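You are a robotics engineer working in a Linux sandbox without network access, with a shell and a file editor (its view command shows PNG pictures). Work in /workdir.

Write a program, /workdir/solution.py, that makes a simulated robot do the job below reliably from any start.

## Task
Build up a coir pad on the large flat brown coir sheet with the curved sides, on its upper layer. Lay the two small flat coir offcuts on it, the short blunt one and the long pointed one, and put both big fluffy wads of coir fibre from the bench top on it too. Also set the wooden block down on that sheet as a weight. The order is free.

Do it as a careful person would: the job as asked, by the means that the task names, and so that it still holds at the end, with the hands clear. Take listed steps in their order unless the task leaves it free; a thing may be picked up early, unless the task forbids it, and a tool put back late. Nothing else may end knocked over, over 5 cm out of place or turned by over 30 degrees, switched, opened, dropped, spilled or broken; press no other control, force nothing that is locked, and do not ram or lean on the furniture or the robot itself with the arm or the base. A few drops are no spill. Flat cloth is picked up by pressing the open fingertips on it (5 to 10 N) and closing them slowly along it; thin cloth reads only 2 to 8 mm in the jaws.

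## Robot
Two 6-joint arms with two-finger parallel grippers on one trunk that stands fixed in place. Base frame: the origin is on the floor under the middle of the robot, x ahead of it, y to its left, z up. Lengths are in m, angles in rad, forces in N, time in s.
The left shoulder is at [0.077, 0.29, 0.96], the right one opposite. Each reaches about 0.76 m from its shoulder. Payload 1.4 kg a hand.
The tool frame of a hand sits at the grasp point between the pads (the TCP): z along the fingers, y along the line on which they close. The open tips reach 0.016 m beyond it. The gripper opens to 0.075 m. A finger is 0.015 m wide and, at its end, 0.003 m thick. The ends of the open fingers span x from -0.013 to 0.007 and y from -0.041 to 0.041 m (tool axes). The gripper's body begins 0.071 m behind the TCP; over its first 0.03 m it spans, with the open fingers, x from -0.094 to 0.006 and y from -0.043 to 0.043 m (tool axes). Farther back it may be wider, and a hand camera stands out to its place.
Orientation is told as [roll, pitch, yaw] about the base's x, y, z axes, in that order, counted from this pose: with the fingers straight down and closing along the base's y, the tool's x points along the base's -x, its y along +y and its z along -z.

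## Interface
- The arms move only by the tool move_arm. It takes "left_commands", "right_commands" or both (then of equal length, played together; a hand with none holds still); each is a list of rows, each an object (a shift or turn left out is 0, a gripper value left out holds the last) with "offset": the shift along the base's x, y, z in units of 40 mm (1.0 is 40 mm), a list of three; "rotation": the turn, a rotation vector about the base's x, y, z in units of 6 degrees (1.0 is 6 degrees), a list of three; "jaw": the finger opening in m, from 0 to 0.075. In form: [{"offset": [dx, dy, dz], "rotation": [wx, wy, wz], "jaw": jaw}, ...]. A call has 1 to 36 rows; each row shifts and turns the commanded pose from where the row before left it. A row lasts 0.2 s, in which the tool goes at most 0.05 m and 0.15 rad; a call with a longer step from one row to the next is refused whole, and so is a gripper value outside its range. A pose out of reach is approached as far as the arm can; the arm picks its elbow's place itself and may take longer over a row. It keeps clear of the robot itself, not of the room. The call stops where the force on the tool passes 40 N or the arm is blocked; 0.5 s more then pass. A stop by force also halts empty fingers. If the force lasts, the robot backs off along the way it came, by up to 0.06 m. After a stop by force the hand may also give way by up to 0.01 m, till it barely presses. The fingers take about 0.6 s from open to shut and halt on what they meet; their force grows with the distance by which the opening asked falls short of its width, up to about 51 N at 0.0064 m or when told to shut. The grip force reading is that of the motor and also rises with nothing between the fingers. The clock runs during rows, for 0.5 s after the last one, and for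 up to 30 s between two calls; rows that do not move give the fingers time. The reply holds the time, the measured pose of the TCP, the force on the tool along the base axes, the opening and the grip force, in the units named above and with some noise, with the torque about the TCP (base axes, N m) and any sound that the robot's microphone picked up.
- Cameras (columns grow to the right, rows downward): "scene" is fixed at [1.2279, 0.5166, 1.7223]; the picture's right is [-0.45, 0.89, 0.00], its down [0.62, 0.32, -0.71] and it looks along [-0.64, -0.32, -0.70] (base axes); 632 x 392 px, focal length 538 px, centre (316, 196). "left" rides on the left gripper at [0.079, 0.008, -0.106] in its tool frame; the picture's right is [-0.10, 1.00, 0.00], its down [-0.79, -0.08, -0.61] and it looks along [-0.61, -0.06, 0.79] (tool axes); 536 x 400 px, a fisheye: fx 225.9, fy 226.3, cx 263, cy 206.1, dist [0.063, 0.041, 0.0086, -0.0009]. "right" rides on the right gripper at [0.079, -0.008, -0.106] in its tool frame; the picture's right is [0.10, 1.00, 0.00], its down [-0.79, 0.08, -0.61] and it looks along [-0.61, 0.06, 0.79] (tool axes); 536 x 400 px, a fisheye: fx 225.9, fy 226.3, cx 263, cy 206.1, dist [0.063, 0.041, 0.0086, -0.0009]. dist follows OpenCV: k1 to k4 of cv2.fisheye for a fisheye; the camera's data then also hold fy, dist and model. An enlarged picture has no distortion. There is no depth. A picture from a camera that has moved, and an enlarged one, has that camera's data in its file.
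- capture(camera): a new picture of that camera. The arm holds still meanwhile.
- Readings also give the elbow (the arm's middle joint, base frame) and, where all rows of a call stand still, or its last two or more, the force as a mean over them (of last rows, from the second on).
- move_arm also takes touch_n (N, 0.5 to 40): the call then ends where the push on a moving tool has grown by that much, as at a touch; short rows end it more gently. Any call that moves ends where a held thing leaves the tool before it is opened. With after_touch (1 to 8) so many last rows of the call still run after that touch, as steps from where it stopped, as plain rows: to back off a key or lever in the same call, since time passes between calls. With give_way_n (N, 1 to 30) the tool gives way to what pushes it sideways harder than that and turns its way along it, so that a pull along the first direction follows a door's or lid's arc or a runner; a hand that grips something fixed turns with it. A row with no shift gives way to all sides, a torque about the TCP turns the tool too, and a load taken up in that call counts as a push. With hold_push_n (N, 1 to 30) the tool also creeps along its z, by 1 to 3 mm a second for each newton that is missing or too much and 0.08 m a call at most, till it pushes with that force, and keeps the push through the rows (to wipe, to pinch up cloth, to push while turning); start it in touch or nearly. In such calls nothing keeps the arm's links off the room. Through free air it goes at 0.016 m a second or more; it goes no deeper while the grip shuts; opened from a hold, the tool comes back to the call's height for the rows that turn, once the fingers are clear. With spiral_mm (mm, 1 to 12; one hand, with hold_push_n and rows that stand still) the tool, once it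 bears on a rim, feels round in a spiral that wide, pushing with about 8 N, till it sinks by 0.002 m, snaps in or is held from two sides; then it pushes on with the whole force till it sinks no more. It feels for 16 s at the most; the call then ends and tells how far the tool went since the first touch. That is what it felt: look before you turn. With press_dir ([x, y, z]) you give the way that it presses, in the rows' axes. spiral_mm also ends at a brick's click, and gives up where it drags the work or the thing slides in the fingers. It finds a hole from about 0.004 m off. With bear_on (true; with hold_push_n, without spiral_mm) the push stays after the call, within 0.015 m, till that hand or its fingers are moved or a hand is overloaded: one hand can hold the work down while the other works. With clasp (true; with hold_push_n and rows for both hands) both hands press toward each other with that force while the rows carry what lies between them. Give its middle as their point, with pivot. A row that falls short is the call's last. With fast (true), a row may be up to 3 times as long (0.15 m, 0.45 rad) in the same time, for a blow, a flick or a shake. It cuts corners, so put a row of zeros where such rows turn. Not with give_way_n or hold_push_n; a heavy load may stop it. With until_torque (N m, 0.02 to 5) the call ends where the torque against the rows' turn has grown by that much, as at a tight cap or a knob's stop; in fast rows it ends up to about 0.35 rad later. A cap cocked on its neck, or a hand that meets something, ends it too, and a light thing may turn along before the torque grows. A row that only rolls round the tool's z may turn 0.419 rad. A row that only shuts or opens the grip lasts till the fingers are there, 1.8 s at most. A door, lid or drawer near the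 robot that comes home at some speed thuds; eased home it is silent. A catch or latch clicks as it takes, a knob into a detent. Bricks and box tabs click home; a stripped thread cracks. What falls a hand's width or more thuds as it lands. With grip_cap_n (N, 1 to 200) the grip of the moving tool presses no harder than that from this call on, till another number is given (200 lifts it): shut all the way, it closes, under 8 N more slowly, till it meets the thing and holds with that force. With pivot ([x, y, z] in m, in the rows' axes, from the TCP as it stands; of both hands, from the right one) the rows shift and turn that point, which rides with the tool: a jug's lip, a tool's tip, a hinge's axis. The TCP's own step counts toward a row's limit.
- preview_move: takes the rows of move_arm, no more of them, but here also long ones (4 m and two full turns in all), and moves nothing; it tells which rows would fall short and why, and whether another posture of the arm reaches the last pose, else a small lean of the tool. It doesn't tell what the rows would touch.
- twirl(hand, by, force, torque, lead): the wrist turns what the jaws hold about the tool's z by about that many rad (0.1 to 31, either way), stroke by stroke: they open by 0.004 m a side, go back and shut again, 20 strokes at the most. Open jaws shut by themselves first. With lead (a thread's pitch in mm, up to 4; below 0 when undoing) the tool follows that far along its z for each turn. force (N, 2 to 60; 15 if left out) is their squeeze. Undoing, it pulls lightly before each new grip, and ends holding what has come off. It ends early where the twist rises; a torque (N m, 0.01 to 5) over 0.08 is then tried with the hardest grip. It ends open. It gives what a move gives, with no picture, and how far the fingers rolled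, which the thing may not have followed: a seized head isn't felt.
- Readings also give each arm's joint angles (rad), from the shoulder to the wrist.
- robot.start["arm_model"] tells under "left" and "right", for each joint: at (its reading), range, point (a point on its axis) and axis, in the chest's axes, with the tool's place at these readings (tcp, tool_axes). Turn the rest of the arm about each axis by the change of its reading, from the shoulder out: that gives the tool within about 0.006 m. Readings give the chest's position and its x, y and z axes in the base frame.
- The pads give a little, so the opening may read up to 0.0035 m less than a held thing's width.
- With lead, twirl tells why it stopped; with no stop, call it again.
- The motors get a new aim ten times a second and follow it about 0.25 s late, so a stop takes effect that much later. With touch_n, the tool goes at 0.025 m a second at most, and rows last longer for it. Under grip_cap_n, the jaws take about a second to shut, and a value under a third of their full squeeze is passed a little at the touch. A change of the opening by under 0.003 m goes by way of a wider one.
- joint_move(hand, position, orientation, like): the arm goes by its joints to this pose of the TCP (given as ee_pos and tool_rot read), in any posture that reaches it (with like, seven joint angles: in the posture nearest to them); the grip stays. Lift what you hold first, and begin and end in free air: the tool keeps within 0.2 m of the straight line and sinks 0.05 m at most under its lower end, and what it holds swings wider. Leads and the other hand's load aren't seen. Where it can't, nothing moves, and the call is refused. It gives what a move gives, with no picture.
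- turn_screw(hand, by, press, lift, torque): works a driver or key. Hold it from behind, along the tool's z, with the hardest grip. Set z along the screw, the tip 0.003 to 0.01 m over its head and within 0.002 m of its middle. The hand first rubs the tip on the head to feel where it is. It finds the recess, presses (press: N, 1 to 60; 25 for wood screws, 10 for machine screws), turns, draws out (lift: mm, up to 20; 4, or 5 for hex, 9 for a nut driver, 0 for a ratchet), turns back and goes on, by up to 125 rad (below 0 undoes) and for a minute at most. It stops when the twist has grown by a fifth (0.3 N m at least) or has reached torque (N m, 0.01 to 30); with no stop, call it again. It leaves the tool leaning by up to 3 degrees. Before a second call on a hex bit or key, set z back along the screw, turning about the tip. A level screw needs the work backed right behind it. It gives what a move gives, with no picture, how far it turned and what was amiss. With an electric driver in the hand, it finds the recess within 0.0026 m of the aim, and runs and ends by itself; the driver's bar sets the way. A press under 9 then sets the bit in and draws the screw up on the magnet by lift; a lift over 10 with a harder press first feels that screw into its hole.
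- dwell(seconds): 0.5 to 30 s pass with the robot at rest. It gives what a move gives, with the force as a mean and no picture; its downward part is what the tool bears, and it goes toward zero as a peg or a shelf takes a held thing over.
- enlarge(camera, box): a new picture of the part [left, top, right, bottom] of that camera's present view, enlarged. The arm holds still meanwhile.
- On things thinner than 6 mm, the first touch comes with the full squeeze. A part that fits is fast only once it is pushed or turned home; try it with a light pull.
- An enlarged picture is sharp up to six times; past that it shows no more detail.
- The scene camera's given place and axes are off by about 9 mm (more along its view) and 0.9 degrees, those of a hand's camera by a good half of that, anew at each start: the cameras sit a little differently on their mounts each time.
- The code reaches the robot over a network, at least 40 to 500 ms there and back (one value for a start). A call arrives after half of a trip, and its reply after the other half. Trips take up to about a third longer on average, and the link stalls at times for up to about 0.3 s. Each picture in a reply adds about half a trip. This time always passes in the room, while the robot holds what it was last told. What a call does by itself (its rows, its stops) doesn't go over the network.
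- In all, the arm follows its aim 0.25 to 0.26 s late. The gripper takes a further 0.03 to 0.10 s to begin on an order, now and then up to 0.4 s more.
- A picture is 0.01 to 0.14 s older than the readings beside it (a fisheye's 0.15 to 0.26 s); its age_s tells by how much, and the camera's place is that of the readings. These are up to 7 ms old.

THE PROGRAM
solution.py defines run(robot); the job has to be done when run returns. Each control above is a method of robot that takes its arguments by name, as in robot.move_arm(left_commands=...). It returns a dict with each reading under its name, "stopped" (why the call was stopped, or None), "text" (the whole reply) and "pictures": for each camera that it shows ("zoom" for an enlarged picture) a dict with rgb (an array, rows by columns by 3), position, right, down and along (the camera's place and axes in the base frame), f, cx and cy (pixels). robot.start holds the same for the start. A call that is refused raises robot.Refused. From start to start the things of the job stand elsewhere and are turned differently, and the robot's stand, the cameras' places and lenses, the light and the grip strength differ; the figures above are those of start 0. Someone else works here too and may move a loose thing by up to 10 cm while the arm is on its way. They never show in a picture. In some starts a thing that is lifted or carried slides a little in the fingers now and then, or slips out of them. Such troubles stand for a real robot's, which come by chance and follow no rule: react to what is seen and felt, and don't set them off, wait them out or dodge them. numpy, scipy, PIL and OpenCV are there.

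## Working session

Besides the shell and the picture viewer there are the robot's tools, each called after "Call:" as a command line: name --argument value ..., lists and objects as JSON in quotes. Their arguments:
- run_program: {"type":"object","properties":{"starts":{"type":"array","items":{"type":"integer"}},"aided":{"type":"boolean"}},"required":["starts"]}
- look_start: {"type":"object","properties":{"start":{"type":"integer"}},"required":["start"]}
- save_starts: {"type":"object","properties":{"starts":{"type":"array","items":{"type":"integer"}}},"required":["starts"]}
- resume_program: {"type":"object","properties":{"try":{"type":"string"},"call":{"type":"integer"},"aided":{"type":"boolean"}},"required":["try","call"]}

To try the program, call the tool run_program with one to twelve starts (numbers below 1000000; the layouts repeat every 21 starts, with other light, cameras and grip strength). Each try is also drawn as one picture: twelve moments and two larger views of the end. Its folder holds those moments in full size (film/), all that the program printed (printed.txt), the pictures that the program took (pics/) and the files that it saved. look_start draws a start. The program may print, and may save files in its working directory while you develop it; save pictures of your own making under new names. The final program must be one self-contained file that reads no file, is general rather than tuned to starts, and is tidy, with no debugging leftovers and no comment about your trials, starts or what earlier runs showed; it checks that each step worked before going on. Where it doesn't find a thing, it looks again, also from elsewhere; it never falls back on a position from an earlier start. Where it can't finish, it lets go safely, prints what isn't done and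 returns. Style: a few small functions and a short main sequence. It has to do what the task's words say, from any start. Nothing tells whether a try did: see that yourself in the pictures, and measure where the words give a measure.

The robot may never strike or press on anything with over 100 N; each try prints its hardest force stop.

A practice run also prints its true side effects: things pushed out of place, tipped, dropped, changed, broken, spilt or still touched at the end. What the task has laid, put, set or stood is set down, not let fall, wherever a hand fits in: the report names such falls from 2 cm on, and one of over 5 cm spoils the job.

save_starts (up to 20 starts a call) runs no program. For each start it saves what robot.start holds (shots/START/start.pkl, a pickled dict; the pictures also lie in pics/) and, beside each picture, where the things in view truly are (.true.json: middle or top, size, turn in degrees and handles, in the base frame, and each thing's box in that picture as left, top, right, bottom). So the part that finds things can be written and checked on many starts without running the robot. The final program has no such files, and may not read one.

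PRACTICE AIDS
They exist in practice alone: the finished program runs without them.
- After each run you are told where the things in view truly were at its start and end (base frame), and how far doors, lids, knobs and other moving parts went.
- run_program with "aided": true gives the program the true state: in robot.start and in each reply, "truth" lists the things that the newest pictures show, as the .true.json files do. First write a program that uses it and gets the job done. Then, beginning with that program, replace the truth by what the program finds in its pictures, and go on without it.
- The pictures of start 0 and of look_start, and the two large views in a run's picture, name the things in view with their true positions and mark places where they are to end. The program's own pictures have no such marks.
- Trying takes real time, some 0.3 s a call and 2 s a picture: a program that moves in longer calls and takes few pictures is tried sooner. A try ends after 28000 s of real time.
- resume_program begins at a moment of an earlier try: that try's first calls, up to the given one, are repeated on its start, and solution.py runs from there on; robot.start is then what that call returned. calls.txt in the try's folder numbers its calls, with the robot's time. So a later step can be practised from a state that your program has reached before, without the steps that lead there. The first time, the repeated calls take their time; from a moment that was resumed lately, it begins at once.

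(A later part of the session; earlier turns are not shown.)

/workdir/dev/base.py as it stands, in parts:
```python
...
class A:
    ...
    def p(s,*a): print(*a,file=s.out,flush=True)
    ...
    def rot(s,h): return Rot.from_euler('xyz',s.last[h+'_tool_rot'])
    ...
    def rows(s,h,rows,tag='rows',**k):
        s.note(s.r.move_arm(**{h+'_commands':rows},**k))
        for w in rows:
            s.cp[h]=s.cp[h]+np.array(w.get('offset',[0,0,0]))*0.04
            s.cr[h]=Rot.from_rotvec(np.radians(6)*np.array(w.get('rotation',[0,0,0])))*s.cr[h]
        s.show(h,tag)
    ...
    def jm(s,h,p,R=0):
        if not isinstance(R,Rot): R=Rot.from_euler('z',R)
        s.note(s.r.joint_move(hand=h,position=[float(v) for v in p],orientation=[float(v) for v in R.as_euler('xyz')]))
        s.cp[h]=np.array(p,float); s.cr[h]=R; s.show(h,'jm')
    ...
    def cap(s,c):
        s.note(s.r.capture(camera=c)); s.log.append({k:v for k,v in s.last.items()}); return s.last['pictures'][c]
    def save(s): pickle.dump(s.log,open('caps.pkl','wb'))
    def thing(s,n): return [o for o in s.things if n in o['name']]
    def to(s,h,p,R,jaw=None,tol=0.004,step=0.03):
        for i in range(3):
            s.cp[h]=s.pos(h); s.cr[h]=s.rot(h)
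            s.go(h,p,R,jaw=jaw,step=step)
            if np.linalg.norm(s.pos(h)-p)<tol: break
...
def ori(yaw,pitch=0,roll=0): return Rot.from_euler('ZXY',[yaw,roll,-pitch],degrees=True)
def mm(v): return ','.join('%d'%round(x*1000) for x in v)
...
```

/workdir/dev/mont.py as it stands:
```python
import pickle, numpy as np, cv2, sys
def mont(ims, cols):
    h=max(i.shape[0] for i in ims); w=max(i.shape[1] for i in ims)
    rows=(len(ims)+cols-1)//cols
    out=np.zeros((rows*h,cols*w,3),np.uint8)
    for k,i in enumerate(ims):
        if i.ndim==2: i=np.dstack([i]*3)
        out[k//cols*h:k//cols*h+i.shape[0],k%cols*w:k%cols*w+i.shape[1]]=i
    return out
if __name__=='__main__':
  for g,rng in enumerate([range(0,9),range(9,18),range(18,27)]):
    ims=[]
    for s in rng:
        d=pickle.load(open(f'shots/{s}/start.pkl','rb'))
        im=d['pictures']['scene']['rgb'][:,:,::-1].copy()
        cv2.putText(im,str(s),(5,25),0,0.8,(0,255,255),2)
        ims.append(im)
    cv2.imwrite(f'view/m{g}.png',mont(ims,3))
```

View /workdir/view/t.png

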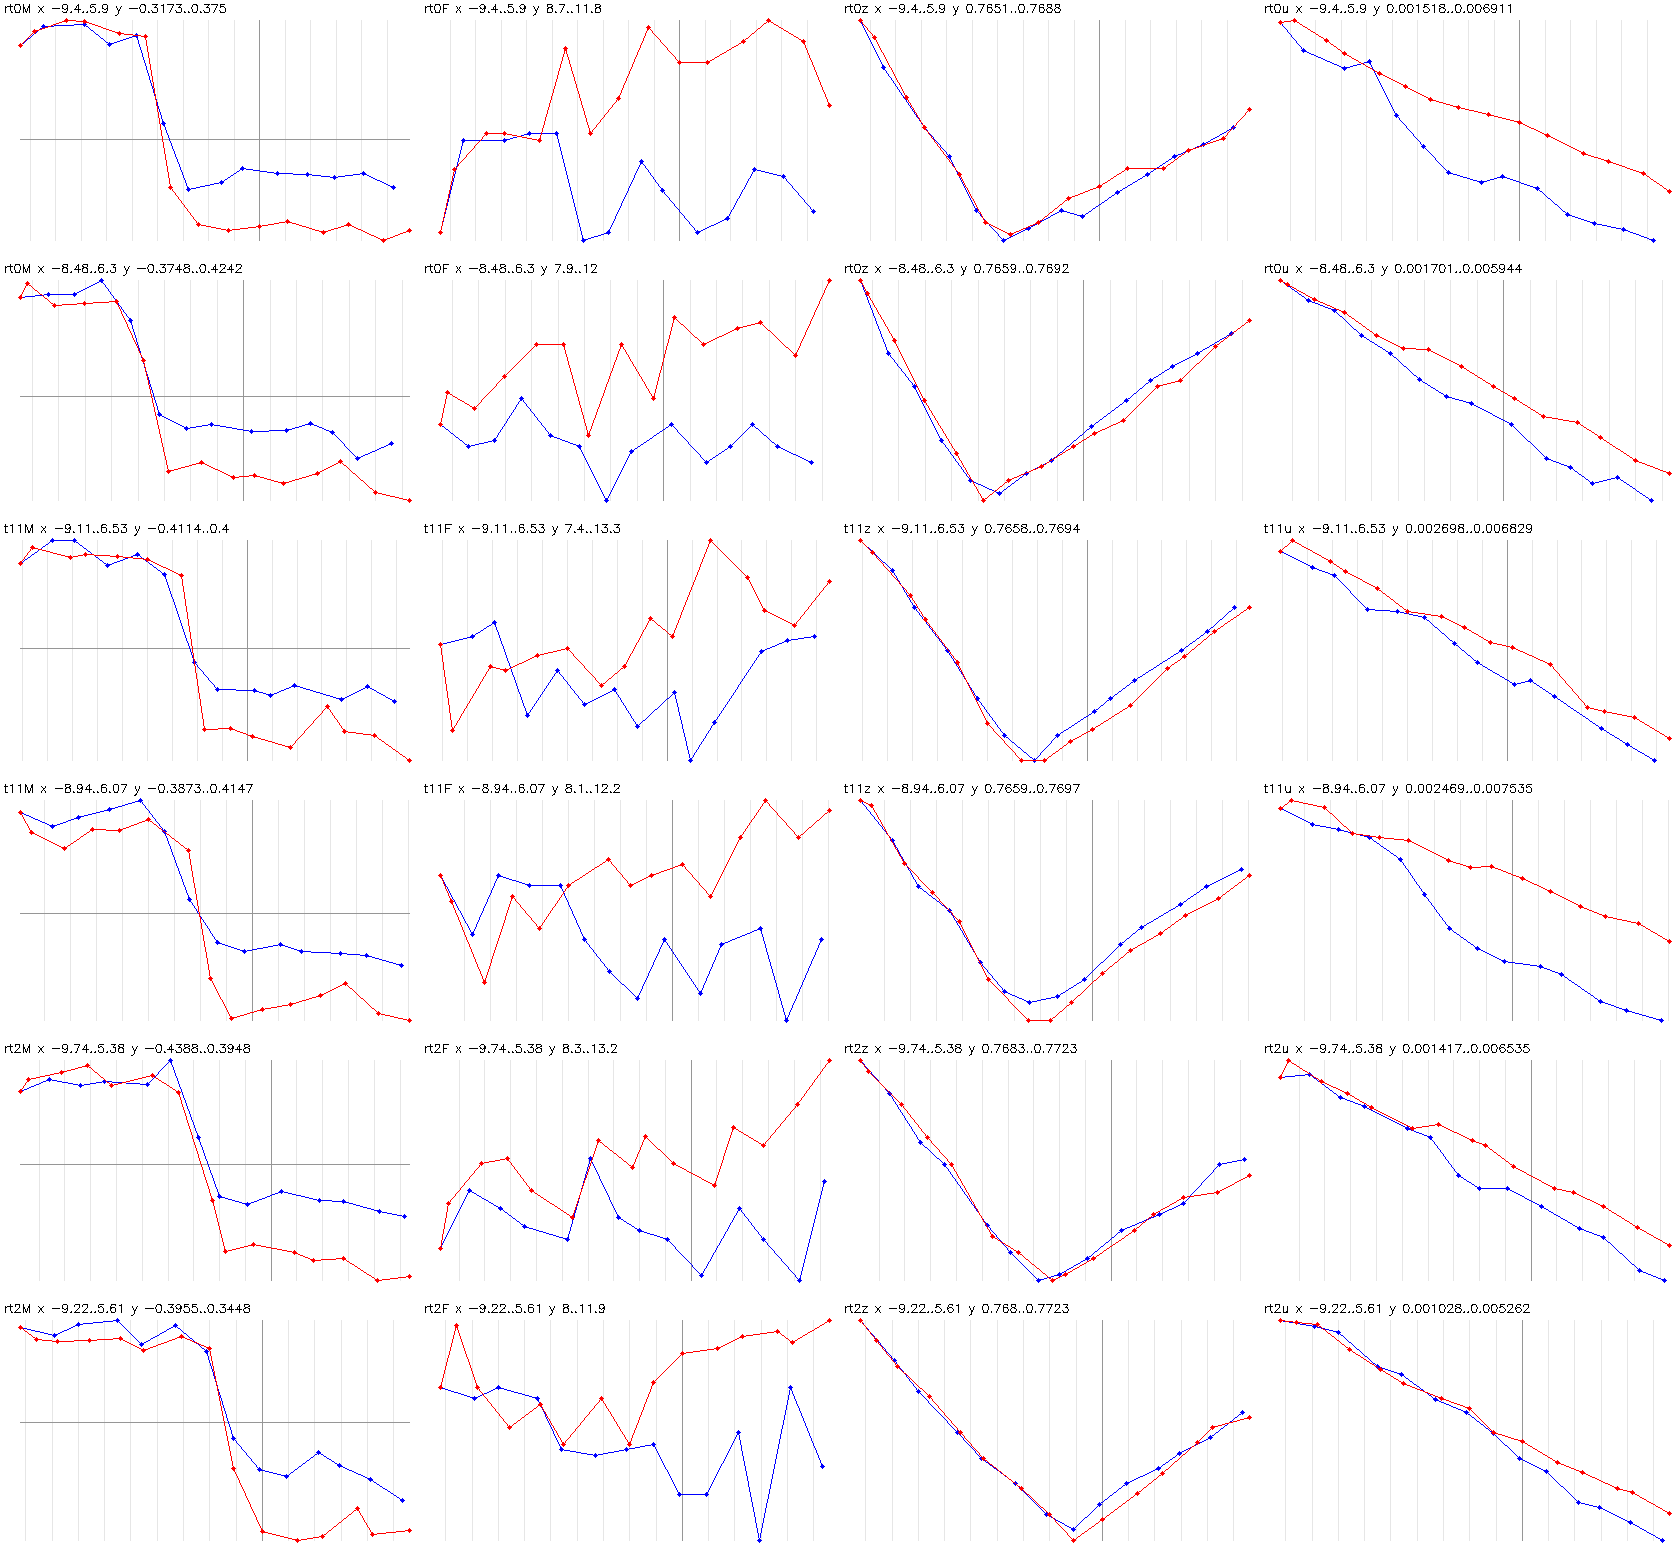

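```bash
cd /workdir; cat dev/base.py > solution.py; cat >> solution.py <<'EOF'
def axis_of(o):
    q=np.array(o['own_corners'])[:,:2]; d=(q[2]+q[3]-q[0]-q[1])/2
    return np.degrees(np.arctan2(d[1],d[0])), (q[2]+q[3])/2, d/np.linalg.norm(d)
def pinch(a,name,gap0,push,dest):
    h='right'; o=a.thing(name)[0]; ang,far,u=axis_of(o)
    g=np.r_[far-u*(0.04 if 'narrow' in name else 0.05),0.75]
    R=ori(ang-90,0,7); ax=R.apply([1,0,0]); P=dict(hold_push_n=push,press_dir=[0,0,-1])
    roll=lambda:a.rot(h).as_euler('ZXY',degrees=True)[1]
    a.to(h,g+[0,0,0.08],R,jaw=gap0); a.cap(h)
    a.to(h,g+[0,0,0.03],R)
    a.rows(h,[{}]*12,'press',**P)
    L=[]
    for i in range(14):
        a.rows(h,[{'rotation':list(-ax*0.6/6)}]*2,'level',**P)
        L.append([roll(),ax@a.last[h+'_moment']])
        if len(L)>2 and min(L[-1][1],L[-2][1])>np.median([l[1] for l in L[:-2]])+0.28: break
    L=np.array(L); lo=np.median(L[:-2,1]); mid=(lo+L[-1,1])/2
    k=np.flatnonzero(L[:,1]<mid)[-1]; level=np.interp(mid,L[k:k+2,1],L[k:k+2,0])
    for j in [gap0,gap0]+list(np.linspace(gap0,0,9)[1:]):
        a.rows(h,[{'rotation':list(ax*(level-roll())/6)},{'jaw':float(j)},{}],'close',**P)
        a.p('   roll %.1f m %.2f'%(roll(),ax@a.last[h+'_moment']),mm(np.array(a.thing(name)[0]['centre'])-o['centre']),a.thing(name)[0]['top_z'])
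    a.rows(h,[{'jaw':0}]*2,'shut')
    gap=a.last[h+'_finger_gap']
    a.to(h,g+[0,0,0.05],ori(ang-90),tol=0.01)
    o2=a.thing(name)[0]
    print(name[:4],'level %.1f'%level,gap,a.last[h+'_finger_gap'],mm(np.array(o2['centre'])-o['centre']),file=open('res.txt','a'))
    a.cap(h)
    if gap<0.001:
        a.rows(h,[{'jaw':0.075}]*2); return
    P=np.array(a.thing('ply')[0]['centre'])
    d=P+dest
    R=ori(-75,0,0)
    a.to(h,d+[0,0,0.05],R); a.cap(h); a.p(a.thing(name)[0]); a.to(h,d+[0,0,0.02],R)
    a.rows(h,[{'jaw':float(j)} for j in np.linspace(0.0,0.075,7)[1:]],'open')
    a.to(h,d+[0,0,0.09],R,tol=1); a.cap(h)
    o2=a.thing(name)[0]
    print('  ->',mm(np.array(o2['centre'])-P),o2['top_z'],o2['lies_open'],file=open('res.txt','a'))
def run(robot):
    a=A(robot)
    a.jm('left',[0.3,0.35,0.97])
    pinch(a,'pointed',0.05,7,[-0.01,-0.05,0])
    pinch(a,'narrow',0.045,7,[-0.09,0.01,0])
    a.save()
EOF
```

```text
(no output)
```

Call:
run_program --starts '[0,2,11]' --aided true

```text
start 0: the program ran to its end; ended at 79 s after 64 calls; force stops 0; side effects: none; picture: runs/016_start0/film.png
truly, at the start (base frame, m): narrow coir offcut middle [0.48, -0.25, 0.751], its own corners [[0.438, -0.246, 0.751], [0.45, -0.277, 0.751], [0.518, -0.253, 0.751], [0.514, -0.226, 0.751]], 100% lying open; pale coir ply middle [0.515, -0.029, 0.752], its own corners [[0.346, 0.035, 0.752], [0.349, -0.064, 0.752], [0.682, -0.126, 0.752], [0.687, 0.057, 0.752]], 100% lying open; pointed coir offcut middle [0.367, -0.182, 0.751], its own corners [[0.289, -0.184, 0.751], [0.289, -0.19, 0.751], [0.447, -0.183, 0.751], [0.442, -0.154, 0.751]], 100% lying open; coir wad middle [0.483, 0.163, 0.77]; coir wad middle [0.651, 0.182, 0.763]; wooden pressing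 block middle [0.641, 0.409, 0.77], turned -167.0 degrees; long coir sheet middle [0.525, -0.029, 0.751], its own corners [[0.326, 0.036, 0.751], [0.328, -0.064, 0.751], [0.722, -0.126, 0.751], [0.729, 0.054, 0.751]], 100% lying open
truly, at the end (base frame, m): narrow coir offcut middle [0.469, -0.242, 0.751], its own corners [[0.431, -0.223, 0.751], [0.431, -0.256, 0.751], [0.503, -0.258, 0.751], [0.509, -0.232, 0.751]], 100% lying open; pale coir ply middle [0.515, -0.029, 0.752], its own corners [[0.346, 0.035, 0.752], [0.349, -0.064, 0.752], [0.682, -0.126, 0.752], [0.687, 0.057, 0.752]], 100% lying open; pointed coir offcut middle [0.378, -0.182, 0.751], its own corners [[0.307, -0.152, 0.751], [0.304, -0.157, 0.751], [0.45, -0.216, 0.751], [0.458, -0.187, 0.751]], 100% lying open; coir wad middle [0.483, 0.163, 0.77]; coir wad middle [0.651, 0.182, 0.763]; wooden pressing block middle [0.641, 0.409, 0.77], turned -167.0 degrees; long coir sheet middle [0.525, -0.029, 0.751], its own corners [[0.326, 0.036, 0.751], [0.328, -0.064, 0.751], [0.722, -0.126, 0.751], [0.729, 0.054, 0.751]], 100% lying open; stapler arm middle [0.445, 0.598, 0.788], turned to -0.0 degrees (shut 0.0, open 5.0); black stapler middle [0.445, 0.6, 0.77], turned -82.0 degrees; plywood glue board middle [0.62, 0.585, 0.754], turned -90.0 degrees
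truly, parts that move: stapler arm turns from 0 (shut) to 5 (open) degrees: -0 at the start, -0 to -0 on the way, -0 at the end

start 2: the program ran to its end; ended at 88 s after 60 calls; force stops 0; side effects: none; picture: runs/016_start2/film.png
truly, at the start (base frame, m): narrow coir offcut middle [0.38, -0.25, 0.751], its own corners [[0.338, -0.245, 0.751], [0.35, -0.277, 0.751], [0.418, -0.253, 0.751], [0.414, -0.226, 0.751]], 100% lying open; pale coir ply middle [0.415, -0.029, 0.752], its own corners [[0.246, 0.035, 0.752], [0.249, -0.064, 0.752], [0.582, -0.126, 0.752], [0.587, 0.057, 0.752]], 100% lying open; pointed coir offcut middle [0.267, -0.182, 0.751], its own corners [[0.189, -0.184, 0.751], [0.189, -0.19, 0.751], [0.347, -0.183, 0.751], [0.342, -0.154, 0.751]], 100% lying open; coir wad middle [0.383, 0.163, 0.77]; coir wad middle [0.551, 0.182, 0.763]; wooden pressing block middle [0.453, 0.349, 0.77], turned 103.0 degrees; long coir sheet middle [0.425, -0.029, 0.751], its own corners [[0.226, 0.036, 0.751], [0.228, -0.064, 0.751], [0.622, -0.126, 0.751], [0.629, 0.054, 0.751]], 100% lying open
truly, at the end (base frame, m): narrow coir offcut middle [0.386, -0.252, 0.751], its own corners [[0.347, -0.236, 0.751], [0.349, -0.269, 0.751], [0.421, -0.266, 0.751], [0.425, -0.239, 0.751]], 100% lying open; pale coir ply middle [0.415, -0.029, 0.752], its own corners [[0.246, 0.035, 0.752], [0.249, -0.064, 0.752], [0.582, -0.126, 0.752], [0.587, 0.057, 0.752]], 100% lying open; pointed coir offcut middle [0.262, -0.21, 0.751], its own corners [[0.195, -0.249, 0.751], [0.197, -0.254, 0.751], [0.332, -0.173, 0.751], [0.314, -0.149, 0.751]], 100% lying open; coir wad middle [0.383, 0.163, 0.77]; coir wad middle [0.551, 0.182,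 0.763]; wooden pressing block middle [0.453, 0.349, 0.77], turned 103.0 degrees; long coir sheet middle [0.425, -0.029, 0.751], its own corners [[0.226, 0.036, 0.751], [0.228, -0.064, 0.751], [0.622, -0.126, 0.751], [0.629, 0.054, 0.751]], 100% lying open; stapler arm middle [0.345, 0.598, 0.788], turned to -0.0 degrees (shut 0.0, open 5.0); black stapler middle [0.345, 0.6, 0.77], turned -82.0 degrees; plywood glue board middle [0.52, 0.585, 0.754], turned -90.0 degrees; wooden stirring stick middle [0.51, 0.685, 0.753], turned 2.0 degrees; sponge middle [0.809, -0.145, 0.766]
truly, parts that move: stapler arm turns from 0 (shut) to 5 (open) degrees: -0 at the start, -0 to -0 on the way, -0 at the end

start 11: the program ran to its end; ended at 77 s after 61 calls; force stops 0; side effects: none; picture: runs/016_start11/film.png
truly, at the start (base frame, m): narrow coir offcut middle [0.38, -0.3, 0.751], its own corners [[0.338, -0.296, 0.751], [0.35, -0.327, 0.751], [0.418, -0.303, 0.751], [0.414, -0.276, 0.751]], 100% lying open; pale coir ply middle [0.415, -0.079, 0.752], its own corners [[0.246, -0.015, 0.752], [0.249, -0.114, 0.752], [0.582, -0.176, 0.752], [0.587, 0.007, 0.752]], 100% lying open; pointed coir offcut middle [0.267, -0.232, 0.751], its own corners [[0.189, -0.234, 0.751], [0.189, -0.24, 0.751], [0.347, -0.233, 0.751], [0.342, -0.204, 0.751]], 100% lying open; coir wad middle [0.383, 0.113, 0.77]; coir wad middle [0.551, 0.132, 0.763]; wooden pressing block middle [0.563, 0.332, 0.77], turned -6.0 degrees; long coir sheet middle [0.425, -0.079, 0.751], its own corners [[0.226, -0.014, 0.751], [0.228, -0.114, 0.751], [0.622, -0.176, 0.751], [0.629, 0.004, 0.751]], 100% lying open; stapler arm middle [0.345, 0.548, 0.788], turned to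 -0.0 degrees (shut 0.0, open 5.0); black stapler middle [0.345, 0.55, 0.77], turned -82.0 degrees; plywood glue board middle [0.52, 0.535, 0.754], turned -90.0 degrees
truly, at the end (base frame, m): narrow coir offcut middle [0.378, -0.292, 0.751], its own corners [[0.338, -0.307, 0.751], [0.363, -0.329, 0.751], [0.413, -0.279, 0.751], [0.398, -0.256, 0.751]], 100% lying open; pale coir ply middle [0.415, -0.079, 0.752], its own corners [[0.246, -0.015, 0.752], [0.249, -0.114, 0.752], [0.582, -0.176, 0.752], [0.587, 0.007, 0.752]], 100% lying open; pointed coir offcut middle [0.279, -0.239, 0.751], its own corners [[0.212, -0.28, 0.751], [0.214, -0.285, 0.751], [0.348, -0.2, 0.751], [0.329, -0.177, 0.751]], 100% lying open; coir wad middle [0.383, 0.113, 0.77]; coir wad middle [0.551, 0.132, 0.763]; wooden pressing block middle [0.563, 0.332, 0.77], turned -6.0 degrees; long coir sheet middle [0.425, -0.079, 0.751], its own corners [[0.226, -0.014, 0.751], [0.228, -0.114, 0.751], [0.622, -0.176, 0.751], [0.629, 0.004, 0.751]], 100% lying open; stapler arm middle [0.345, 0.548, 0.788], turned to -0.0 degrees (shut 0.0, open 5.0); black stapler middle [0.345, 0.55, 0.77], turned -82.0 degrees; plywood glue board middle [0.52, 0.535, 0.754], turned -90.0 degrees; wooden stirring stick middle [0.51, 0.635, 0.753], turned 2.0 degrees
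truly, parts that move: stapler arm turns from 0 (shut) to 5 (open) degrees: -0 at the start, -0 to -0 on the way, -0 at the end
```

```bash
cd /workdir; for d in runs/016*; do echo $d; cat $d/res.txt; done; grep -E "^   roll" runs/016_start0/log.txt | cut -c1-220; cd dev; python - <<'EOF'
import glob,cv2
from mont import mont
ims=[cv2.resize(cv2.imread(f),None,fx=.7,fy=.7) for d in sorted(glob.glob('../runs/016*'))[:2] for f in sorted(glob.glob(d+'/pics/*.png'))[3:]]
cv2.imwrite('../view/t.png',mont(ims,4))
EOF
```

```text
runs/016_start0
poin level -4.0 0.0 0.0 11,0,0
narr level -3.9 0.0 0.0 -11,8,0
runs/016_start11
poin level -2.2 0.0 0.0 12,-7,0
narr level -2.1 0.0 0.0 -2,8,0
runs/016_start2
poin level -2.6 0.0 0.0 -5,-28,0
narr level -1.4 0.0 0.0 6,-2,0
   roll -4.8 m 0.40 3,2,0 0.751
   roll -4.2 m 0.30 3,2,0 0.751
   roll -3.2 m -0.10 8,4,0 0.752
   roll -3.8 m 0.08 9,5,0 0.752
   roll -3.8 m 0.09 10,6,0 0.752
   roll -3.9 m 0.11 13,7,0 0.751
   roll -3.9 m 0.11 15,14,0 0.751
   roll -3.9 m 0.10 18,19,0 0.751
   roll -3.9 m 0.01 22,22,0 0.752
   roll -3.9 m 0.10 27,15,0 0.752
   roll -4.7 m 0.38 2,1,0 0.751
   roll -4.1 m 0.27 2,1,0 0.751
   roll -3.6 m -0.01 3,2,0 0.751
   roll -3.3 m -0.04 4,2,0 0.751
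   roll -3.6 m 0.09 5,3,0 0.751
   roll -3.7 m 0.08 6,3,0 0.751
   roll -3.8 m 0.12 7,3,0 0.751
   roll -3.4 m 0.03 5,10,0 0.751
   roll -3.3 m 0.06 6,10,0 0.752
   roll -3.4 m 0.10 6,10,0 0.752
```

View /workdir/view/t.png

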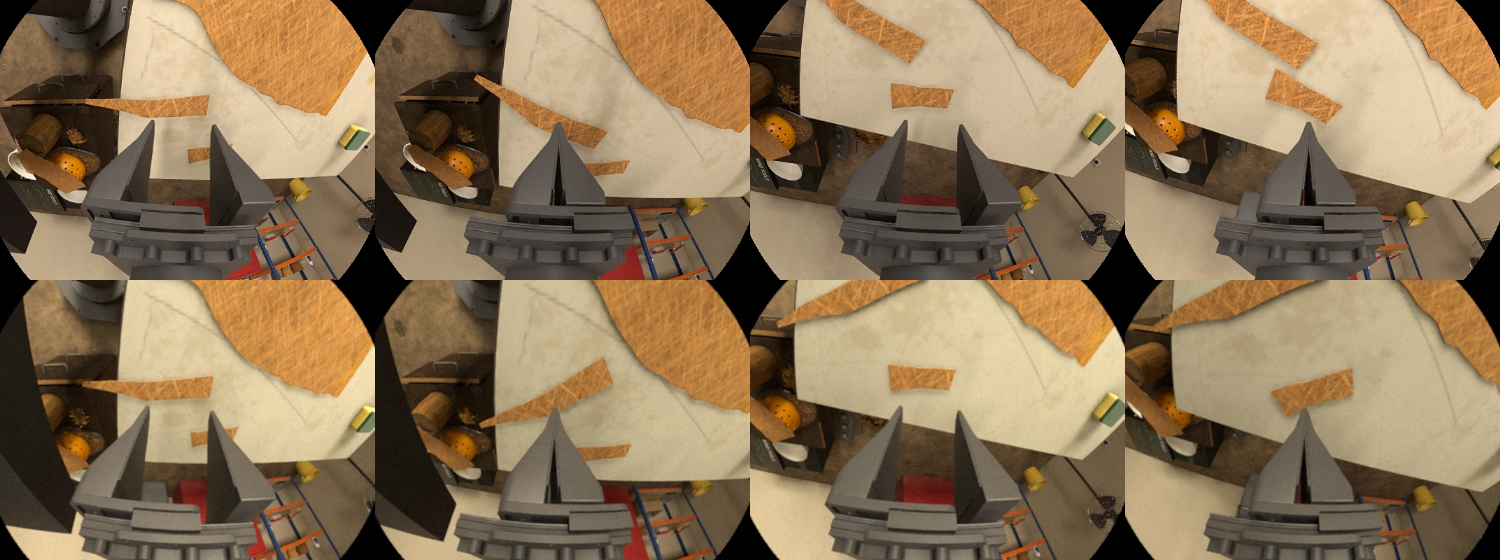

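```bash
cd /workdir; for d in runs/00[5789]* runs/010*; do echo == $d; ls $d | tr '\n' ' '; echo; cut -c1-170 $d/printed.txt | head -30; done 2>&1 | head -120
```

```text
== runs/005_start0
calls.txt film film.png pics printed.txt solution.py 
go [ 0.48  -0.25   0.871] -1.2740903539558606
2.1s t 2.8 [0.4797, -0.248, 0.873] [0.0, -0.004, -1.264] F [-8.2, 0.3, 0.2] M [0.0, 0.01, 0.06] gap 0.05 0.0 None []
by [0, 0, 0]
0.5s t 3.8 [0.4799, -0.2479, 0.8731] [0.0, -0.004, -1.264] F [-5.8, 0.2, -1.0] M [-0.01, 0.01, 0.03] gap 0.05 0.1 None []
by [0, 0, 0]
0.5s t 4.8 [0.4799, -0.2479, 0.8731] [0.0, -0.004, -1.264] F [-5.9, 0.0, -1.0] M [0.02, 0.01, 0.06] gap 0.05 0.1 None []
go [ 0.48  -0.25   0.791] -1.2740903539558606
0.9s t 6.2 [0.4867, -0.2498, 0.7947] [0.014, -0.004, -1.274] F [-0.1, 1.2, 2.3] M [-0.01, 0.03, 0.03] gap 0.05 0.0 None []
by [0, 0, -0.04]
2.3s t 9.0 [0.483, -0.2507, 0.7684] [0.012, -0.002, -1.276] F [0.1, 0.4, 0.9] M [0.0, 0.07, -0.01] gap 0.05 0.0 stopped in row 10 (right hand): the force on the tool chan
['time_s: 9.0', "right joints allow a turn about the tool's z of: [0.698, -3.491]", "stopped in row 10 (right hand): the force on the tool changed by as much as was asked
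2.1s t 11.0 [0.4857, -0.2506, 0.7673] [0.024, -0.004, -1.276] F [-0.7, 0.2, 6.6] M [-0.11, 0.13, -0.03] gap 0.05 0.4 None []
['time_s: 11.0', "right joints allow a turn about the tool's z of: [0.698, -3.491]"]
4.5s t 14.4 [0.4883, -0.2492, 0.7649] [0.035, 0.009, -1.272] F [-3.7, -1.2, 8.0] M [-0.01, -0.03, 0.01] gap 0.0 39.7 None []
['time_s: 14.4', "right joints allow a turn about the tool's z of: [0.698, -3.491]"]
[{'name': 'narrow coir offcut', 'centre': [0.509, -0.241, 0.751], 'corners': [[0.548, -0.244, 0.751], [0.544, -0.217, 0.751], [0.468, -0.236, 0.751], [0.479, -0.267, 0.75
by [0, 0, 0.08]
1.9s t 16.3 [0.4803, -0.2508, 0.8149] [-0.002, 0.009, -1.276] F [3.3, -1.0, -2.5] M [0.08, -0.07, 0.04] gap 0.0 39.4 None []
[{'name': 'narrow coir offcut', 'centre': [0.505, -0.242, 0.751], 'corners': [[0.543, -0.246, 0.751], [0.539, -0.219, 0.751], [0.463, -0.236, 0.751], [0.474, -0.268, 0.75
go [ 0.515 -0.029  0.832] -1.2740903539558606
1.3s t 18.9 [0.5186, -0.0312, 0.8387] [0.007, -0.007, -1.269] F [-0.2, -1.0, 0.8] M [0.06, 0.01, 0.11] gap 0.0 38.9 None []
go [ 0.515 -0.029  0.792] -1.2740903539558606
0.6s t 19.9 [0.5189, -0.0276, 0.8001] [0.038, 0.0, -1.281] F [4.3, 1.5, 0.3] M [0.02, 0.01, 0.05] gap 0.0 39.1 None []
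by [0, 0, -0.04]
0.5s t 20.7 [0.52, -0.0277, 0.804] [0.051, 0.003, -1.281] F [-1.9, -1.5, -0.3] M [0.05, -0.03, 0.01] gap 0.0 39.1 stopped in row 1 (right hand): the force on the tool cha
[{'name': 'narrow coir offcut', 'centre': [0.505, -0.242, 0.751], 'corners': [[0.543, -0.246, 0.751], [0.539, -0.219, 0.751], [0.463, -0.236, 0.751], [0.474, -0.268, 0.75
1.0s t 23.1 [0.5198, -0.0279, 0.8037] [0.047, 0.002, -1.281] F [0.9, 0.5, -0.2] M [0.0, -0.02, 0.02] gap 0.05 0.0 None []
by [0, 0, 0.08]
1.2s t 24.9 [0.5125, -0.0322, 0.8569] [-0.002, -0.005, -1.281] F [4.9, 3.0, -1.7] M [-0.02, 0.12, 0.02] gap 0.05 0.1 None []
[{'name': 'narrow coir offcut', 'centre': [0.505, -0.242, 0.751], 'corners': [[0.543, -0.246, 0.751], [0.539, -0.219, 0.751], [0.463, -0.236, 0.751], [0.474, -0.268, 0.75
== runs/007_start0
calls.txt film film.png log.txt pics printed.txt solution.py 
0 0.05 7 -> 0.0 ([0.495, -0.234, 0.751], 0.751, 1.0)
    after ([0.495, -0.234, 0.751], 0.751, 1.0)
1 0.05 7 -> 0.0003 ([0.509, -0.222, 0.751], 0.751, 1.0)
    after ([0.509, -0.222, 0.751], 0.751, 1.0)
-1 0.05 7 -> 0.0035 ([0.5, -0.221, 0.778], 0.793, 0.47)
    after ([0.512, -0.219, 0.755], 0.765, 1.0)
2 0.05 7 -> 0.0035 ([0.504, -0.216, 0.78], 0.796, 0.45)
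    after ([0.515, -0.217, 0.756], 0.768, 1.0)
-2 0.05 7 -> 0.0032 ([0.502, -0.218, 0.781], 0.801, 0.33)
    after ([0.516, -0.216, 0.759], 0.775, 0.96)
0 0.03 7 -> 0.0028 ([0.507, -0.215, 0.785], 0.805, 0.38)
    after ([0.514, -0.218, 0.759], 0.775, 0.94)
2 0.03 7 -> 0.0032 ([0.507, -0.217, 0.785], 0.806, 0.42)
    after ([0.517, -0.216, 0.759], 0.775, 0.96)
-2 0.03 7 -> 0.0032 ([0.505, -0.217, 0.781], 0.801, 0.38)
    after ([0.518, -0.217, 0.759], 0.775, 0.92)
0 0.06 9 -> 0.0028 ([0.509, -0.223, 0.792], 0.813, 0.19)
    after ([0.516, -0.226, 0.795], 0.811, 0.38)
== runs/008_start0
calls.txt film film.png log.txt pics printed.txt solution.py 
== runs/009_start6
calls.txt film film.png log.txt pics printed.txt solution.py 
0 20 0 8 8 at [11. -3. 35.] [-1.3, 1.4, 5.3] t 3.4 8.3 (0.0026, 11.3) (0.0026, 11.3) (0.0023, 10.2) 
    held [0.4308 0.1629 0.8782] ([0.423, 0.158, 0.837], 0.869, [0.861, 0.838, 0.82, 0.846])
    after ([0.395, 0.15, 0.77], 0.799, [0.768, 0.764, 0.765, 0.764])
1 30 0 8 8 at [ 7. -2. 27.] [-3.6, 0.0, 3.7] t 3.3 8.8 (0.0029, 19.2) (0.0029, 18.9) (0.0026, 17.8) 
    held [0.6054 0.1821 0.881 ] ([0.597, 0.188, 0.864], 0.893, [0.866, 0.89, 0.869, 0.849])
    after ([0.586, 0.159, 0.763], 0.782, [0.76, 0.76, 0.76, 0.753])
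0 20 0 5 4 at [ 7. -3. 40.] [-0.3, 1.4, 4.8] t 3.3 2.1 (0.0374, 1.6) (0.001, 12.5) (0.001, 12.5) 
    held [0.388  0.1558 0.871 ] ([0.387, 0.177, 0.841], 0.872, [0.847, 0.851, 0.848, 0.817])
    after ([0.4, 0.195, 0.77], 0.799, [0.767, 0.764, 0.766, 0.764])
1 30 0 5 4 at [ 5. -2. 28.] [-1.2, -0.8, 4.0] t 3.3 7.8 (0.0031, 25.8) (0.0031, 25.6) (0.0026, 24.3) 
    held [0.5849 0.1592 0.8796] ([0.572, 0.164, 0.853], 0.916, [0.841, 0.916, 0.868, 0.818])
    after ([0.562, 0.139, 0.763], 0.782, [0.76, 0.76, 0.76, 0.753])
0 0 80 7 4 at [ 3. -1. 25.] [0.6, -0.6, 2.8] t 3.3 2.3 (0.0374, 4.0) (0.0114, 55.6) (0.0104, 50.5) 
    held [0.3957 0.1959 0.87  ] ([0.392, 0.195, 0.863], 0.891, [0.862, 0.87, 0.854, 0.869])
    after ([0.391, 0.197, 0.854], 0.882, [0.847, 0.844, 0.852, 0.85])
1 25 70 7 4 at [ 8. -4. 41.] [0.3, 0.8, 5.9] t 3.3 6.2 (0.0109, 52.4) (0.0109, 52.5) (0.0109, 51.6) 
    held [0.5588 0.1413 0.8766] ([0.52, 0.156, 0.763], 0.782, [0.76, 0.76, 0.76, 0.753])
    after ([0.495, 0.162, 0.763], 0.782, [0.76, 0.76, 0.76, 0.753])
0 20 0 7 1 at [ 3. -1. 21.] [0.0, -0.1, 3.0] t 3.3 3.3 (0.0104, 56.9) (0.0104, 57.1) (0.0104, 57.0) 
    held [0.5573 0.141  0.881 ] ([0.568, 0.139, 0.895], 0.928, [0.886, 0.909, 0.904, 0.881])
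    after ([0.565, 0.143, 0.863], 0.898, [0.822, 0.883, 0.88, 0.84])
1 30 0 7 1 at [ 9. -2. 29.] [-1.0, 1.3, 6.2] t 3.4 3.4 (0.0112, 53.4) (0.0112, 53.4) (0.0109, 52.6) 
    held [0.4812 0.1747 0.8771] ([0.454, 0.168, 0.763], 0.782, [0.76, 0.76, 0.76, 0.753])
    after ([0.452, 0.168, 0.763], 0.782, [0.76, 0.76, 0.76, 0.753])
0 35 0 10 2 at [12. -2. 22.] [-2.6, 0.9, 6.7] t 3.3 5.1 (0.0101, 51.9) (0.0101, 51.9) (0.0101, 51.7) 
    held [0.4865 0.1787 0.8758] ([0.497, 0.178, 0.885], 0.925, [0.853, 0.902, 0.901, 0.875])
    after ([0.489, 0.183, 0.86], 0.892, [0.825, 0.86, 0.87, 0.856])
1 30 -40 10 2 at [10. -6. 34.] [-1.7, 1.8, 9.3] t 3.3 1.7 (0.0416, 2.9) (0.0086, 56.9) (0.0086, 57.4) 
    held [0.4376 0.1449 0.8794] ([0.429, 0.14, 0.763], 0.782, [0.753, 0.76, 0.76, 0.76])
    after ([0.407, 0.136, 0.763], 0.782, [0.754, 0.76, 0.76, 0.76])
== runs/010_start18
calls.txt film film.png log.txt pics printed.txt solution.py 
0 20 0 7 0.055 at [11. -4. 38.] 7.1 t 2.4 (0.0, 39.6) (0.0, 39.1) 0.0 held [ -5.   6. -34.] [-13.  11.   6.   1.] open at [ 1. -3. 42.] after [-5. 18. 20.]
1 30 0 7 0.055 at [ 9. -2. 28.] 5.0 t 2.5 (0.0, 44.5) (0.0, 43.7) 0.0 held [ -13.   -4. -115.] [-10.  -3.  -3.  -3.] open at [ 4.  2. 34.] after [-26. -27.  13.]
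0 20 0 7 0.045 at [13. -5. 38.] 6.3 t 1.8 (0.0003, 48.3) (0.0003, 47.7) 0.0003 held [ -7.   6. -28.] [-24.  23.  24.  -4.] open at [ 2. -1. 44.] after [-6. 12. 20.]
1 30 0 7 0.045 at [10. -2. 28.] 6.7 t 2.1 (0.0, 34.5) (0.0, 33.5) 0.0 held [ -12.   -2. -118.] [-10.  -3.  -3.  -3.] open at [ 6.  3. 34.] after [-19. -28.  14.]
0 0 80 7 0.055 at [ 5. -2. 38.] 7.3 t 3.6 (0.0, 44.4) (0.0, 45.1) 0.0 held [   4.    0. -101.] [-5. -2. -6. -5.] open at [ 8. -3. 44.] after [-15.   6.  20.]
1 25 70 7 0.055 at [10. -4. 36.] 6.6 t 1.6 (0.0, 44.3) (0.0, 44.6) 0.0 held [  12.  -11. -116.] [-10.  -3.  -3.  -3.] open at [11. -5. 47.] after [-9.  1. 13.]
0 35 0 7 0.055 at [17. -5. 34.] 6.9 t 6.1 (0.0, 0.8) (0.0, 1.9) 0.0 held [  -5.    1. -101.] [-5. -4. -6. -5.] open at [ 2. -5. 40.] after [-21.  23.  20.]
1 30 -40 7 0.055 at [ 9. -6. 34.] 7.5 t 1.6 (0.0, 44.4) (0.0, 44.4) 0.0 held [   3.   10. -115.] [-10.  -3.  -3.  -3.] open at [10.  2. 45.] after [-16.  -1.  13.]
0 20 -80 9 0.06 at [ 8.  2. 32.] 10.3 t 2.8 (0.0019, 57.8) (0.0019, 58.1) 0.0009 held [  8.  -2. -28.] [ 11.  -1.   5. -13.] open at [ 2. -0. 35.] after [12.  0. 20.]
1 30 -80 9 0.06 at [14. -4. 38.] 8.8 t 1.6 (0.0, 44.2) (0.0, 44.4) 0.0 held [  16.    2. -116.] [-10.  -3.  -3.  -3.] open at [13. -4. 52.] after [-8.  6. 13.]
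```

```bash
cd /workdir; cat > dev/pinch.py <<'EOF'
def axis_of(o):
    q=np.array(o['own_corners'])[:,:2]; far=(q[2]+q[3])/2; d=far-np.array(o['centre'][:2])
    if 'narrow' in o['name']: d=far-(q[0]+q[1])/2
    return np.degrees(np.arctan2(d[1],d[0])), far, d/np.linalg.norm(d)
def res(*x): print(*x,file=open('res.txt','a'))
h='right'
def pinch(a,name,gap0,push,n,turn=0,pitch=0,pics=False):
    o=a.thing(name)[0]; ang,far,u=axis_of(o)
    g=np.r_[far-u*(0.038 if 'narrow' in name else 0.052),0.75]
    yaw=(ang-90+turn+100)%180-100
    R=ori(yaw,pitch,2); ax=ori(yaw).apply([1,0,0]); P=dict(hold_push_n=push,press_dir=[0,0,-1])
    roll=lambda:a.rot(h).as_euler('ZXY',degrees=True)[1]
    g=g-[0.004,0,0]-R.apply([0,0,-0.016])*[1,1,0]
    a.to(h,g+[0,0,0.06],R,jaw=gap0,tol=1)
    a.to(h,g+[0,0,0.03],R)
    a.rows(h,[{}]*12,'press',**P)
    L=[]
    for i in range(10):
        a.rows(h,[{'rotation':list(-ax*0.6/6)}]*2,'level',**P)
        L.append([roll(),ax@a.last[h+'_moment']])
        if len(L)>2 and min(L[-1][1],L[-2][1])>np.median([l[1] for l in L[:-2]])+0.7*push*gap0: break
    L=np.array(L); lo=np.median(L[:-2,1]); mid=(lo+L[-1,1])/2
    k=np.flatnonzero(L[:,1]<=mid)[-1]; level=np.interp(mid,L[k:k+2,1],L[k:k+2,0])
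    for j in range(3): a.rows(h,[{'rotation':list(ax*(level-roll())/6)},{}],'lev',**P)
    if pics:
        for part in np.array_split(np.linspace(gap0,0,n+1)[1:],4):
            a.r.enlarge(camera=h,box=[170,120,370,240]); a.rows(h,[{'jaw':float(j)} for j in part],'close',**P)
    else: a.rows(h,[{'jaw':float(j)} for j in np.linspace(gap0,0,n+1)[1:]],'close',**P)
    st=a.last['stopped']; g1=a.last[h+'_finger_gap']; r1=roll()
    if st: a.rows(h,[{'jaw':float(j)} for j in np.linspace(g1,0,6)[1:]],'close',**P)
    a.rows(h,[{'jaw':0}]*2,'shut')
    gap=a.last[h+'_finger_gap']
    a.to(h,g+[0,0,0.04],R,tol=1)
    o2=a.thing(name)[0]
    res(name[:4],gap0,push,n,turn,pitch,'level %.1f %.1f'%(level,r1),'stop' if st else '',g1,gap,a.last[h+'_finger_gap'],mm(np.array(o2['centre'])-o['centre']),'OK' if gap>0.001 else '')
    if gap>0.001: a.to(h,g+[0,0,0.02],R)
    a.rows(h,[{'jaw':0.075}]*2); a.to(h,g+[0,0,0.06],R,tol=1)
    return gap>0.001
EOF
cat dev/base.py dev/pinch.py > solution.py; cat >> solution.py <<'EOF'
def run(robot):
    a=A(robot)
    a.jm('left',[0.3,0.35,0.97])
    for name,V in (('narrow',[(0.06,7,16),(0.06,12,16),(0.06,4,16),(0.06,7,32),(0.06,18,16),(0.05,7,16,90)]),('pointed',[(0.075,7,16),(0.075,12,16),(0.075,4,16),(0.075,7,32),(0.075,18,16),(0.05,7,16,90)])):
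        for i,v in enumerate(V):
            if pinch(a,name,*v,pics=i==0): res(a.thing(name)[0]['top_z']); break
EOF
```

```text
(no output)
```

Call:
run_program --starts '[0,2,11]' --aided true

```text
start 0: the program ran to its end; ended at 217 s after 174 calls; force stops 1, the hardest at 40 N; side effects: offcut wedge on the floor; picture: runs/017_start0/film.png
truly, at the start (base frame, m): narrow coir offcut middle [0.48, -0.25, 0.751], its own corners [[0.438, -0.246, 0.751], [0.45, -0.277, 0.751], [0.518, -0.253, 0.751], [0.514, -0.226, 0.751]], 100% lying open; pale coir ply middle [0.515, -0.029, 0.752], its own corners [[0.346, 0.035, 0.752], [0.349, -0.064, 0.752], [0.682, -0.126, 0.752], [0.687, 0.057, 0.752]], 100% lying open; pointed coir offcut middle [0.367, -0.182, 0.751], its own corners [[0.289, -0.184, 0.751], [0.289, -0.19, 0.751], [0.447, -0.183, 0.751], [0.442, -0.154, 0.751]], 100% lying open; coir wad middle [0.483, 0.163, 0.77]; coir wad middle [0.651, 0.182, 0.763]; wooden pressing block middle [0.641, 0.409, 0.77], turned -167.0 degrees; long coir sheet middle [0.525, -0.029, 0.751], its own corners [[0.326, 0.036, 0.751], [0.328, -0.064, 0.751], [0.722, -0.126, 0.751], [0.729, 0.054, 0.751]], 100% lying open
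truly, at the end (base frame, m): narrow coir offcut middle [0.476, -0.274, 0.761], its own corners [[0.45, -0.29, 0.751], [0.481, -0.303, 0.751], [0.497, -0.258, 0.751], [0.474, -0.244, 0.752]], 89% lying open; pale coir ply middle [0.515, -0.029, 0.752], its own corners [[0.346, 0.035, 0.752], [0.349, -0.064, 0.752], [0.682, -0.126, 0.752], [0.687, 0.057, 0.752]], 100% lying open; pointed coir offcut middle [0.872, -0.606, 0.002], its own corners [[0.857, -0.683, 0.001], [0.852, -0.682, 0.001], [0.885, -0.528, 0.005], [0.913, -0.539, 0.007]], 100% lying open; coir wad middle [0.483, 0.163, 0.77]; coir wad middle [0.651, 0.182, 0.763]; wooden pressing block middle [0.641, 0.409, 0.77], turned -167.0 degrees; stapler arm middle [0.445, 0.598, 0.788], turned to -0.0 degrees (shut 0.0, open 5.0); black stapler middle [0.445, 0.6, 0.77], turned -82.0 degrees; sponge middle [0.916, -0.145, 0.766]; long coir sheet middle [0.525, -0.029, 0.751], its own corners [[0.326, 0.036, 0.751], [0.328, -0.064, 0.751], [0.722, -0.126, 0.751], [0.729, 0.054, 0.751]], 100% lying open; plywood glue board middle [0.62, 0.585, 0.754], turned -90.0 degrees
truly, parts that move: stapler arm turns from 0 (shut) to 5 (open) degrees: -0 at the start, -0 to -0 on the way, -0 at the end

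start 2: the program ran to its end; ended at 65 s after 50 calls; force stops 0; side effects: none; picture: runs/017_start2/film.png
truly, at the start (base frame, m): narrow coir offcut middle [0.38, -0.25, 0.751], its own corners [[0.338, -0.245, 0.751], [0.35, -0.277, 0.751], [0.418, -0.253, 0.751], [0.414, -0.226, 0.751]], 100% lying open; pale coir ply middle [0.415, -0.029, 0.752], its own corners [[0.246, 0.035, 0.752], [0.249, -0.064, 0.752], [0.582, -0.126, 0.752], [0.587, 0.057, 0.752]], 100% lying open; pointed coir offcut middle [0.267, -0.182, 0.751], its own corners [[0.189, -0.184, 0.751], [0.189, -0.19, 0.751], [0.347, -0.183, 0.751], [0.342, -0.154, 0.751]], 100% lying open; coir wad middle [0.383, 0.163, 0.77]; coir wad middle [0.551, 0.182, 0.763]; wooden pressing block middle [0.453, 0.349, 0.77], turned 103.0 degrees; long coir sheet middle [0.425, -0.029, 0.751], its own corners [[0.226, 0.036, 0.751], [0.228, -0.064, 0.751], [0.622, -0.126, 0.751], [0.629, 0.054, 0.751]], 100% lying open
truly, at the end (base frame, m): narrow coir offcut middle [0.352, -0.259, 0.761], its own corners [[0.322, -0.253, 0.751], [0.335, -0.284, 0.752], [0.378, -0.263, 0.751], [0.371, -0.236, 0.752]], 87% lying open; pale coir ply middle [0.415, -0.029, 0.752], its own corners [[0.246, 0.035, 0.752], [0.249, -0.064, 0.752], [0.582, -0.126, 0.752], [0.587, 0.057, 0.752]], 100% lying open; pointed coir offcut middle [0.283, -0.232, 0.752], its own corners [[0.239, -0.295, 0.751], [0.242, -0.299, 0.751], [0.328, -0.167, 0.751], [0.301, -0.155, 0.752]], 100% lying open; coir wad middle [0.383, 0.163, 0.77]; coir wad middle [0.551, 0.182, 0.763]; wooden pressing block middle [0.453, 0.349, 0.77], turned 103.0 degrees; long coir sheet middle [0.425, -0.029, 0.751], its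 own corners [[0.226, 0.036, 0.751], [0.228, -0.064, 0.751], [0.622, -0.126, 0.751], [0.629, 0.054, 0.751]], 100% lying open; stapler arm middle [0.345, 0.598, 0.788], turned to -0.0 degrees (shut 0.0, open 5.0); black stapler middle [0.345, 0.6, 0.77], turned -82.0 degrees; plywood glue board middle [0.52, 0.585, 0.754], turned -90.0 degrees; wooden stirring stick middle [0.51, 0.685, 0.753], turned 2.0 degrees
truly, parts that move: stapler arm turns from 0 (shut) to 5 (open) degrees: -0 at the start, -0 to -0 on the way, -0 at the end

start 11: the program ran to its end; ended at 57 s after 51 calls; force stops 0; side effects: none; picture: runs/017_start11/film.png
truly, at the start (base frame, m): narrow coir offcut middle [0.38, -0.3, 0.751], its own corners [[0.338, -0.296, 0.751], [0.35, -0.327, 0.751], [0.418, -0.303, 0.751], [0.414, -0.276, 0.751]], 100% lying open; pale coir ply middle [0.415, -0.079, 0.752], its own corners [[0.246, -0.015, 0.752], [0.249, -0.114, 0.752], [0.582, -0.176, 0.752], [0.587, 0.007, 0.752]], 100% lying open; pointed coir offcut middle [0.267, -0.232, 0.751], its own corners [[0.189, -0.234, 0.751], [0.189, -0.24, 0.751], [0.347, -0.233, 0.751], [0.342, -0.204, 0.751]], 100% lying open; coir wad middle [0.383, 0.113, 0.77]; coir wad middle [0.551, 0.132, 0.763]; wooden pressing block middle [0.563, 0.332, 0.77], turned -6.0 degrees; long coir sheet middle [0.425, -0.079, 0.751], its own corners [[0.226, -0.014, 0.751], [0.228, -0.114, 0.751], [0.622, -0.176, 0.751], [0.629, 0.004, 0.751]], 100% lying open; stapler arm middle [0.345, 0.548, 0.788], turned to -0.0 degrees (shut 0.0, open 5.0); black stapler middle [0.345, 0.55, 0.77], turned -82.0 degrees; plywood glue board middle [0.52, 0.535, 0.754], turned -90.0 degrees
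truly, at the end (base frame, m): narrow coir offcut middle [0.365, -0.303, 0.761], its own corners [[0.335, -0.295, 0.751], [0.347, -0.327, 0.751], [0.391, -0.309, 0.751], [0.386, -0.282, 0.752]], 89% lying open; pale coir ply middle [0.415, -0.079, 0.752], its own corners [[0.246, -0.015, 0.752], [0.249, -0.114, 0.752], [0.582, -0.176, 0.752], [0.587, 0.007, 0.752]], 100% lying open; pointed coir offcut middle [0.262, -0.238, 0.76], its own corners [[0.196, -0.231, 0.74], [0.195, -0.237, 0.74], [0.32, -0.242, 0.751], [0.315, -0.213, 0.754]], 98% lying open; coir wad middle [0.383, 0.113, 0.77]; coir wad middle [0.551, 0.132, 0.763]; wooden pressing block middle [0.563, 0.332, 0.77], turned -6.0 degrees; long coir sheet middle [0.425, -0.079, 0.751], its own corners [[0.226, -0.014, 0.751], [0.228, -0.114, 0.751], [0.622, -0.176, 0.751], [0.629, 0.004, 0.751]], 100% lying open; stapler arm middle [0.345, 0.548, 0.788], turned to -0.0 degrees (shut 0.0, open 5.0); black stapler middle [0.345, 0.55, 0.77], turned -82.0 degrees; plywood glue board middle [0.52, 0.535, 0.754], turned -90.0 degrees; wooden stirring stick middle [0.51, 0.635, 0.753], turned 2.0 degrees
truly, parts that move: stapler arm turns from 0 (shut) to 5 (open) degrees: -0 at the start, -0 to -0 on the way, -0 at the end
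```

```bash
cd /workdir; for d in runs/017*; do echo $d; cat $d/res.txt; done; cd dev; python - <<'EOF'
import glob,cv2
from mont import mont
ims=[cv2.resize(cv2.imread(f),(420,252)) for d in sorted(glob.glob('../runs/017*'))[:2] for f in sorted(glob.glob(d+'/pics/*.png'))[3:]]
cv2.imwrite('../view/t.png',mont(ims,4))
EOF
```

```text
runs/017_start0
narr 0.06 7 16 0 0 level -3.6 -2.4  0.0038 0.0038 0.0038 -7,0,7 OK
0.777
poin 0.075 7 16 0 0 level -3.6 -3.3 stop 0.0168 0.0 0.0 505,-424,-749 
poin 0.075 12 16 0 0 level -1.4 -0.2  0.0 0.0 0.0 0,0,0 
poin 0.075 4 16 0 0 level -13.9 -11.9  0.0 0.0 0.0 0,0,0 
poin 0.075 7 32 0 0 level -21.2 -17.2 stop 0.0 0.0 0.0 0,0,0 
poin 0.075 18 16 0 0 level -22.0 -12.7  0.0522 0.0 0.0 0,0,0 
poin 0.05 7 16 90 0 level -9.0 -7.5  0.0 0.0 0.0 0,0,0 
runs/017_start11
narr 0.06 7 16 0 0 level -2.3 -1.5  0.0029 0.0029 0.0029 -12,1,10 OK
0.777
poin 0.075 7 16 0 0 level -2.3 -2.0  0.0027 0.0027 0.0027 5,1,11 OK
0.788
runs/017_start2
narr 0.06 7 16 0 0 level -1.4 0.2  0.0029 0.0029 0.0029 -13,-3,8 OK
0.778
poin 0.075 7 16 0 0 level -2.5 -1.6  0.0015 0.0015 0.0014 4,-54,9 OK
0.757
```

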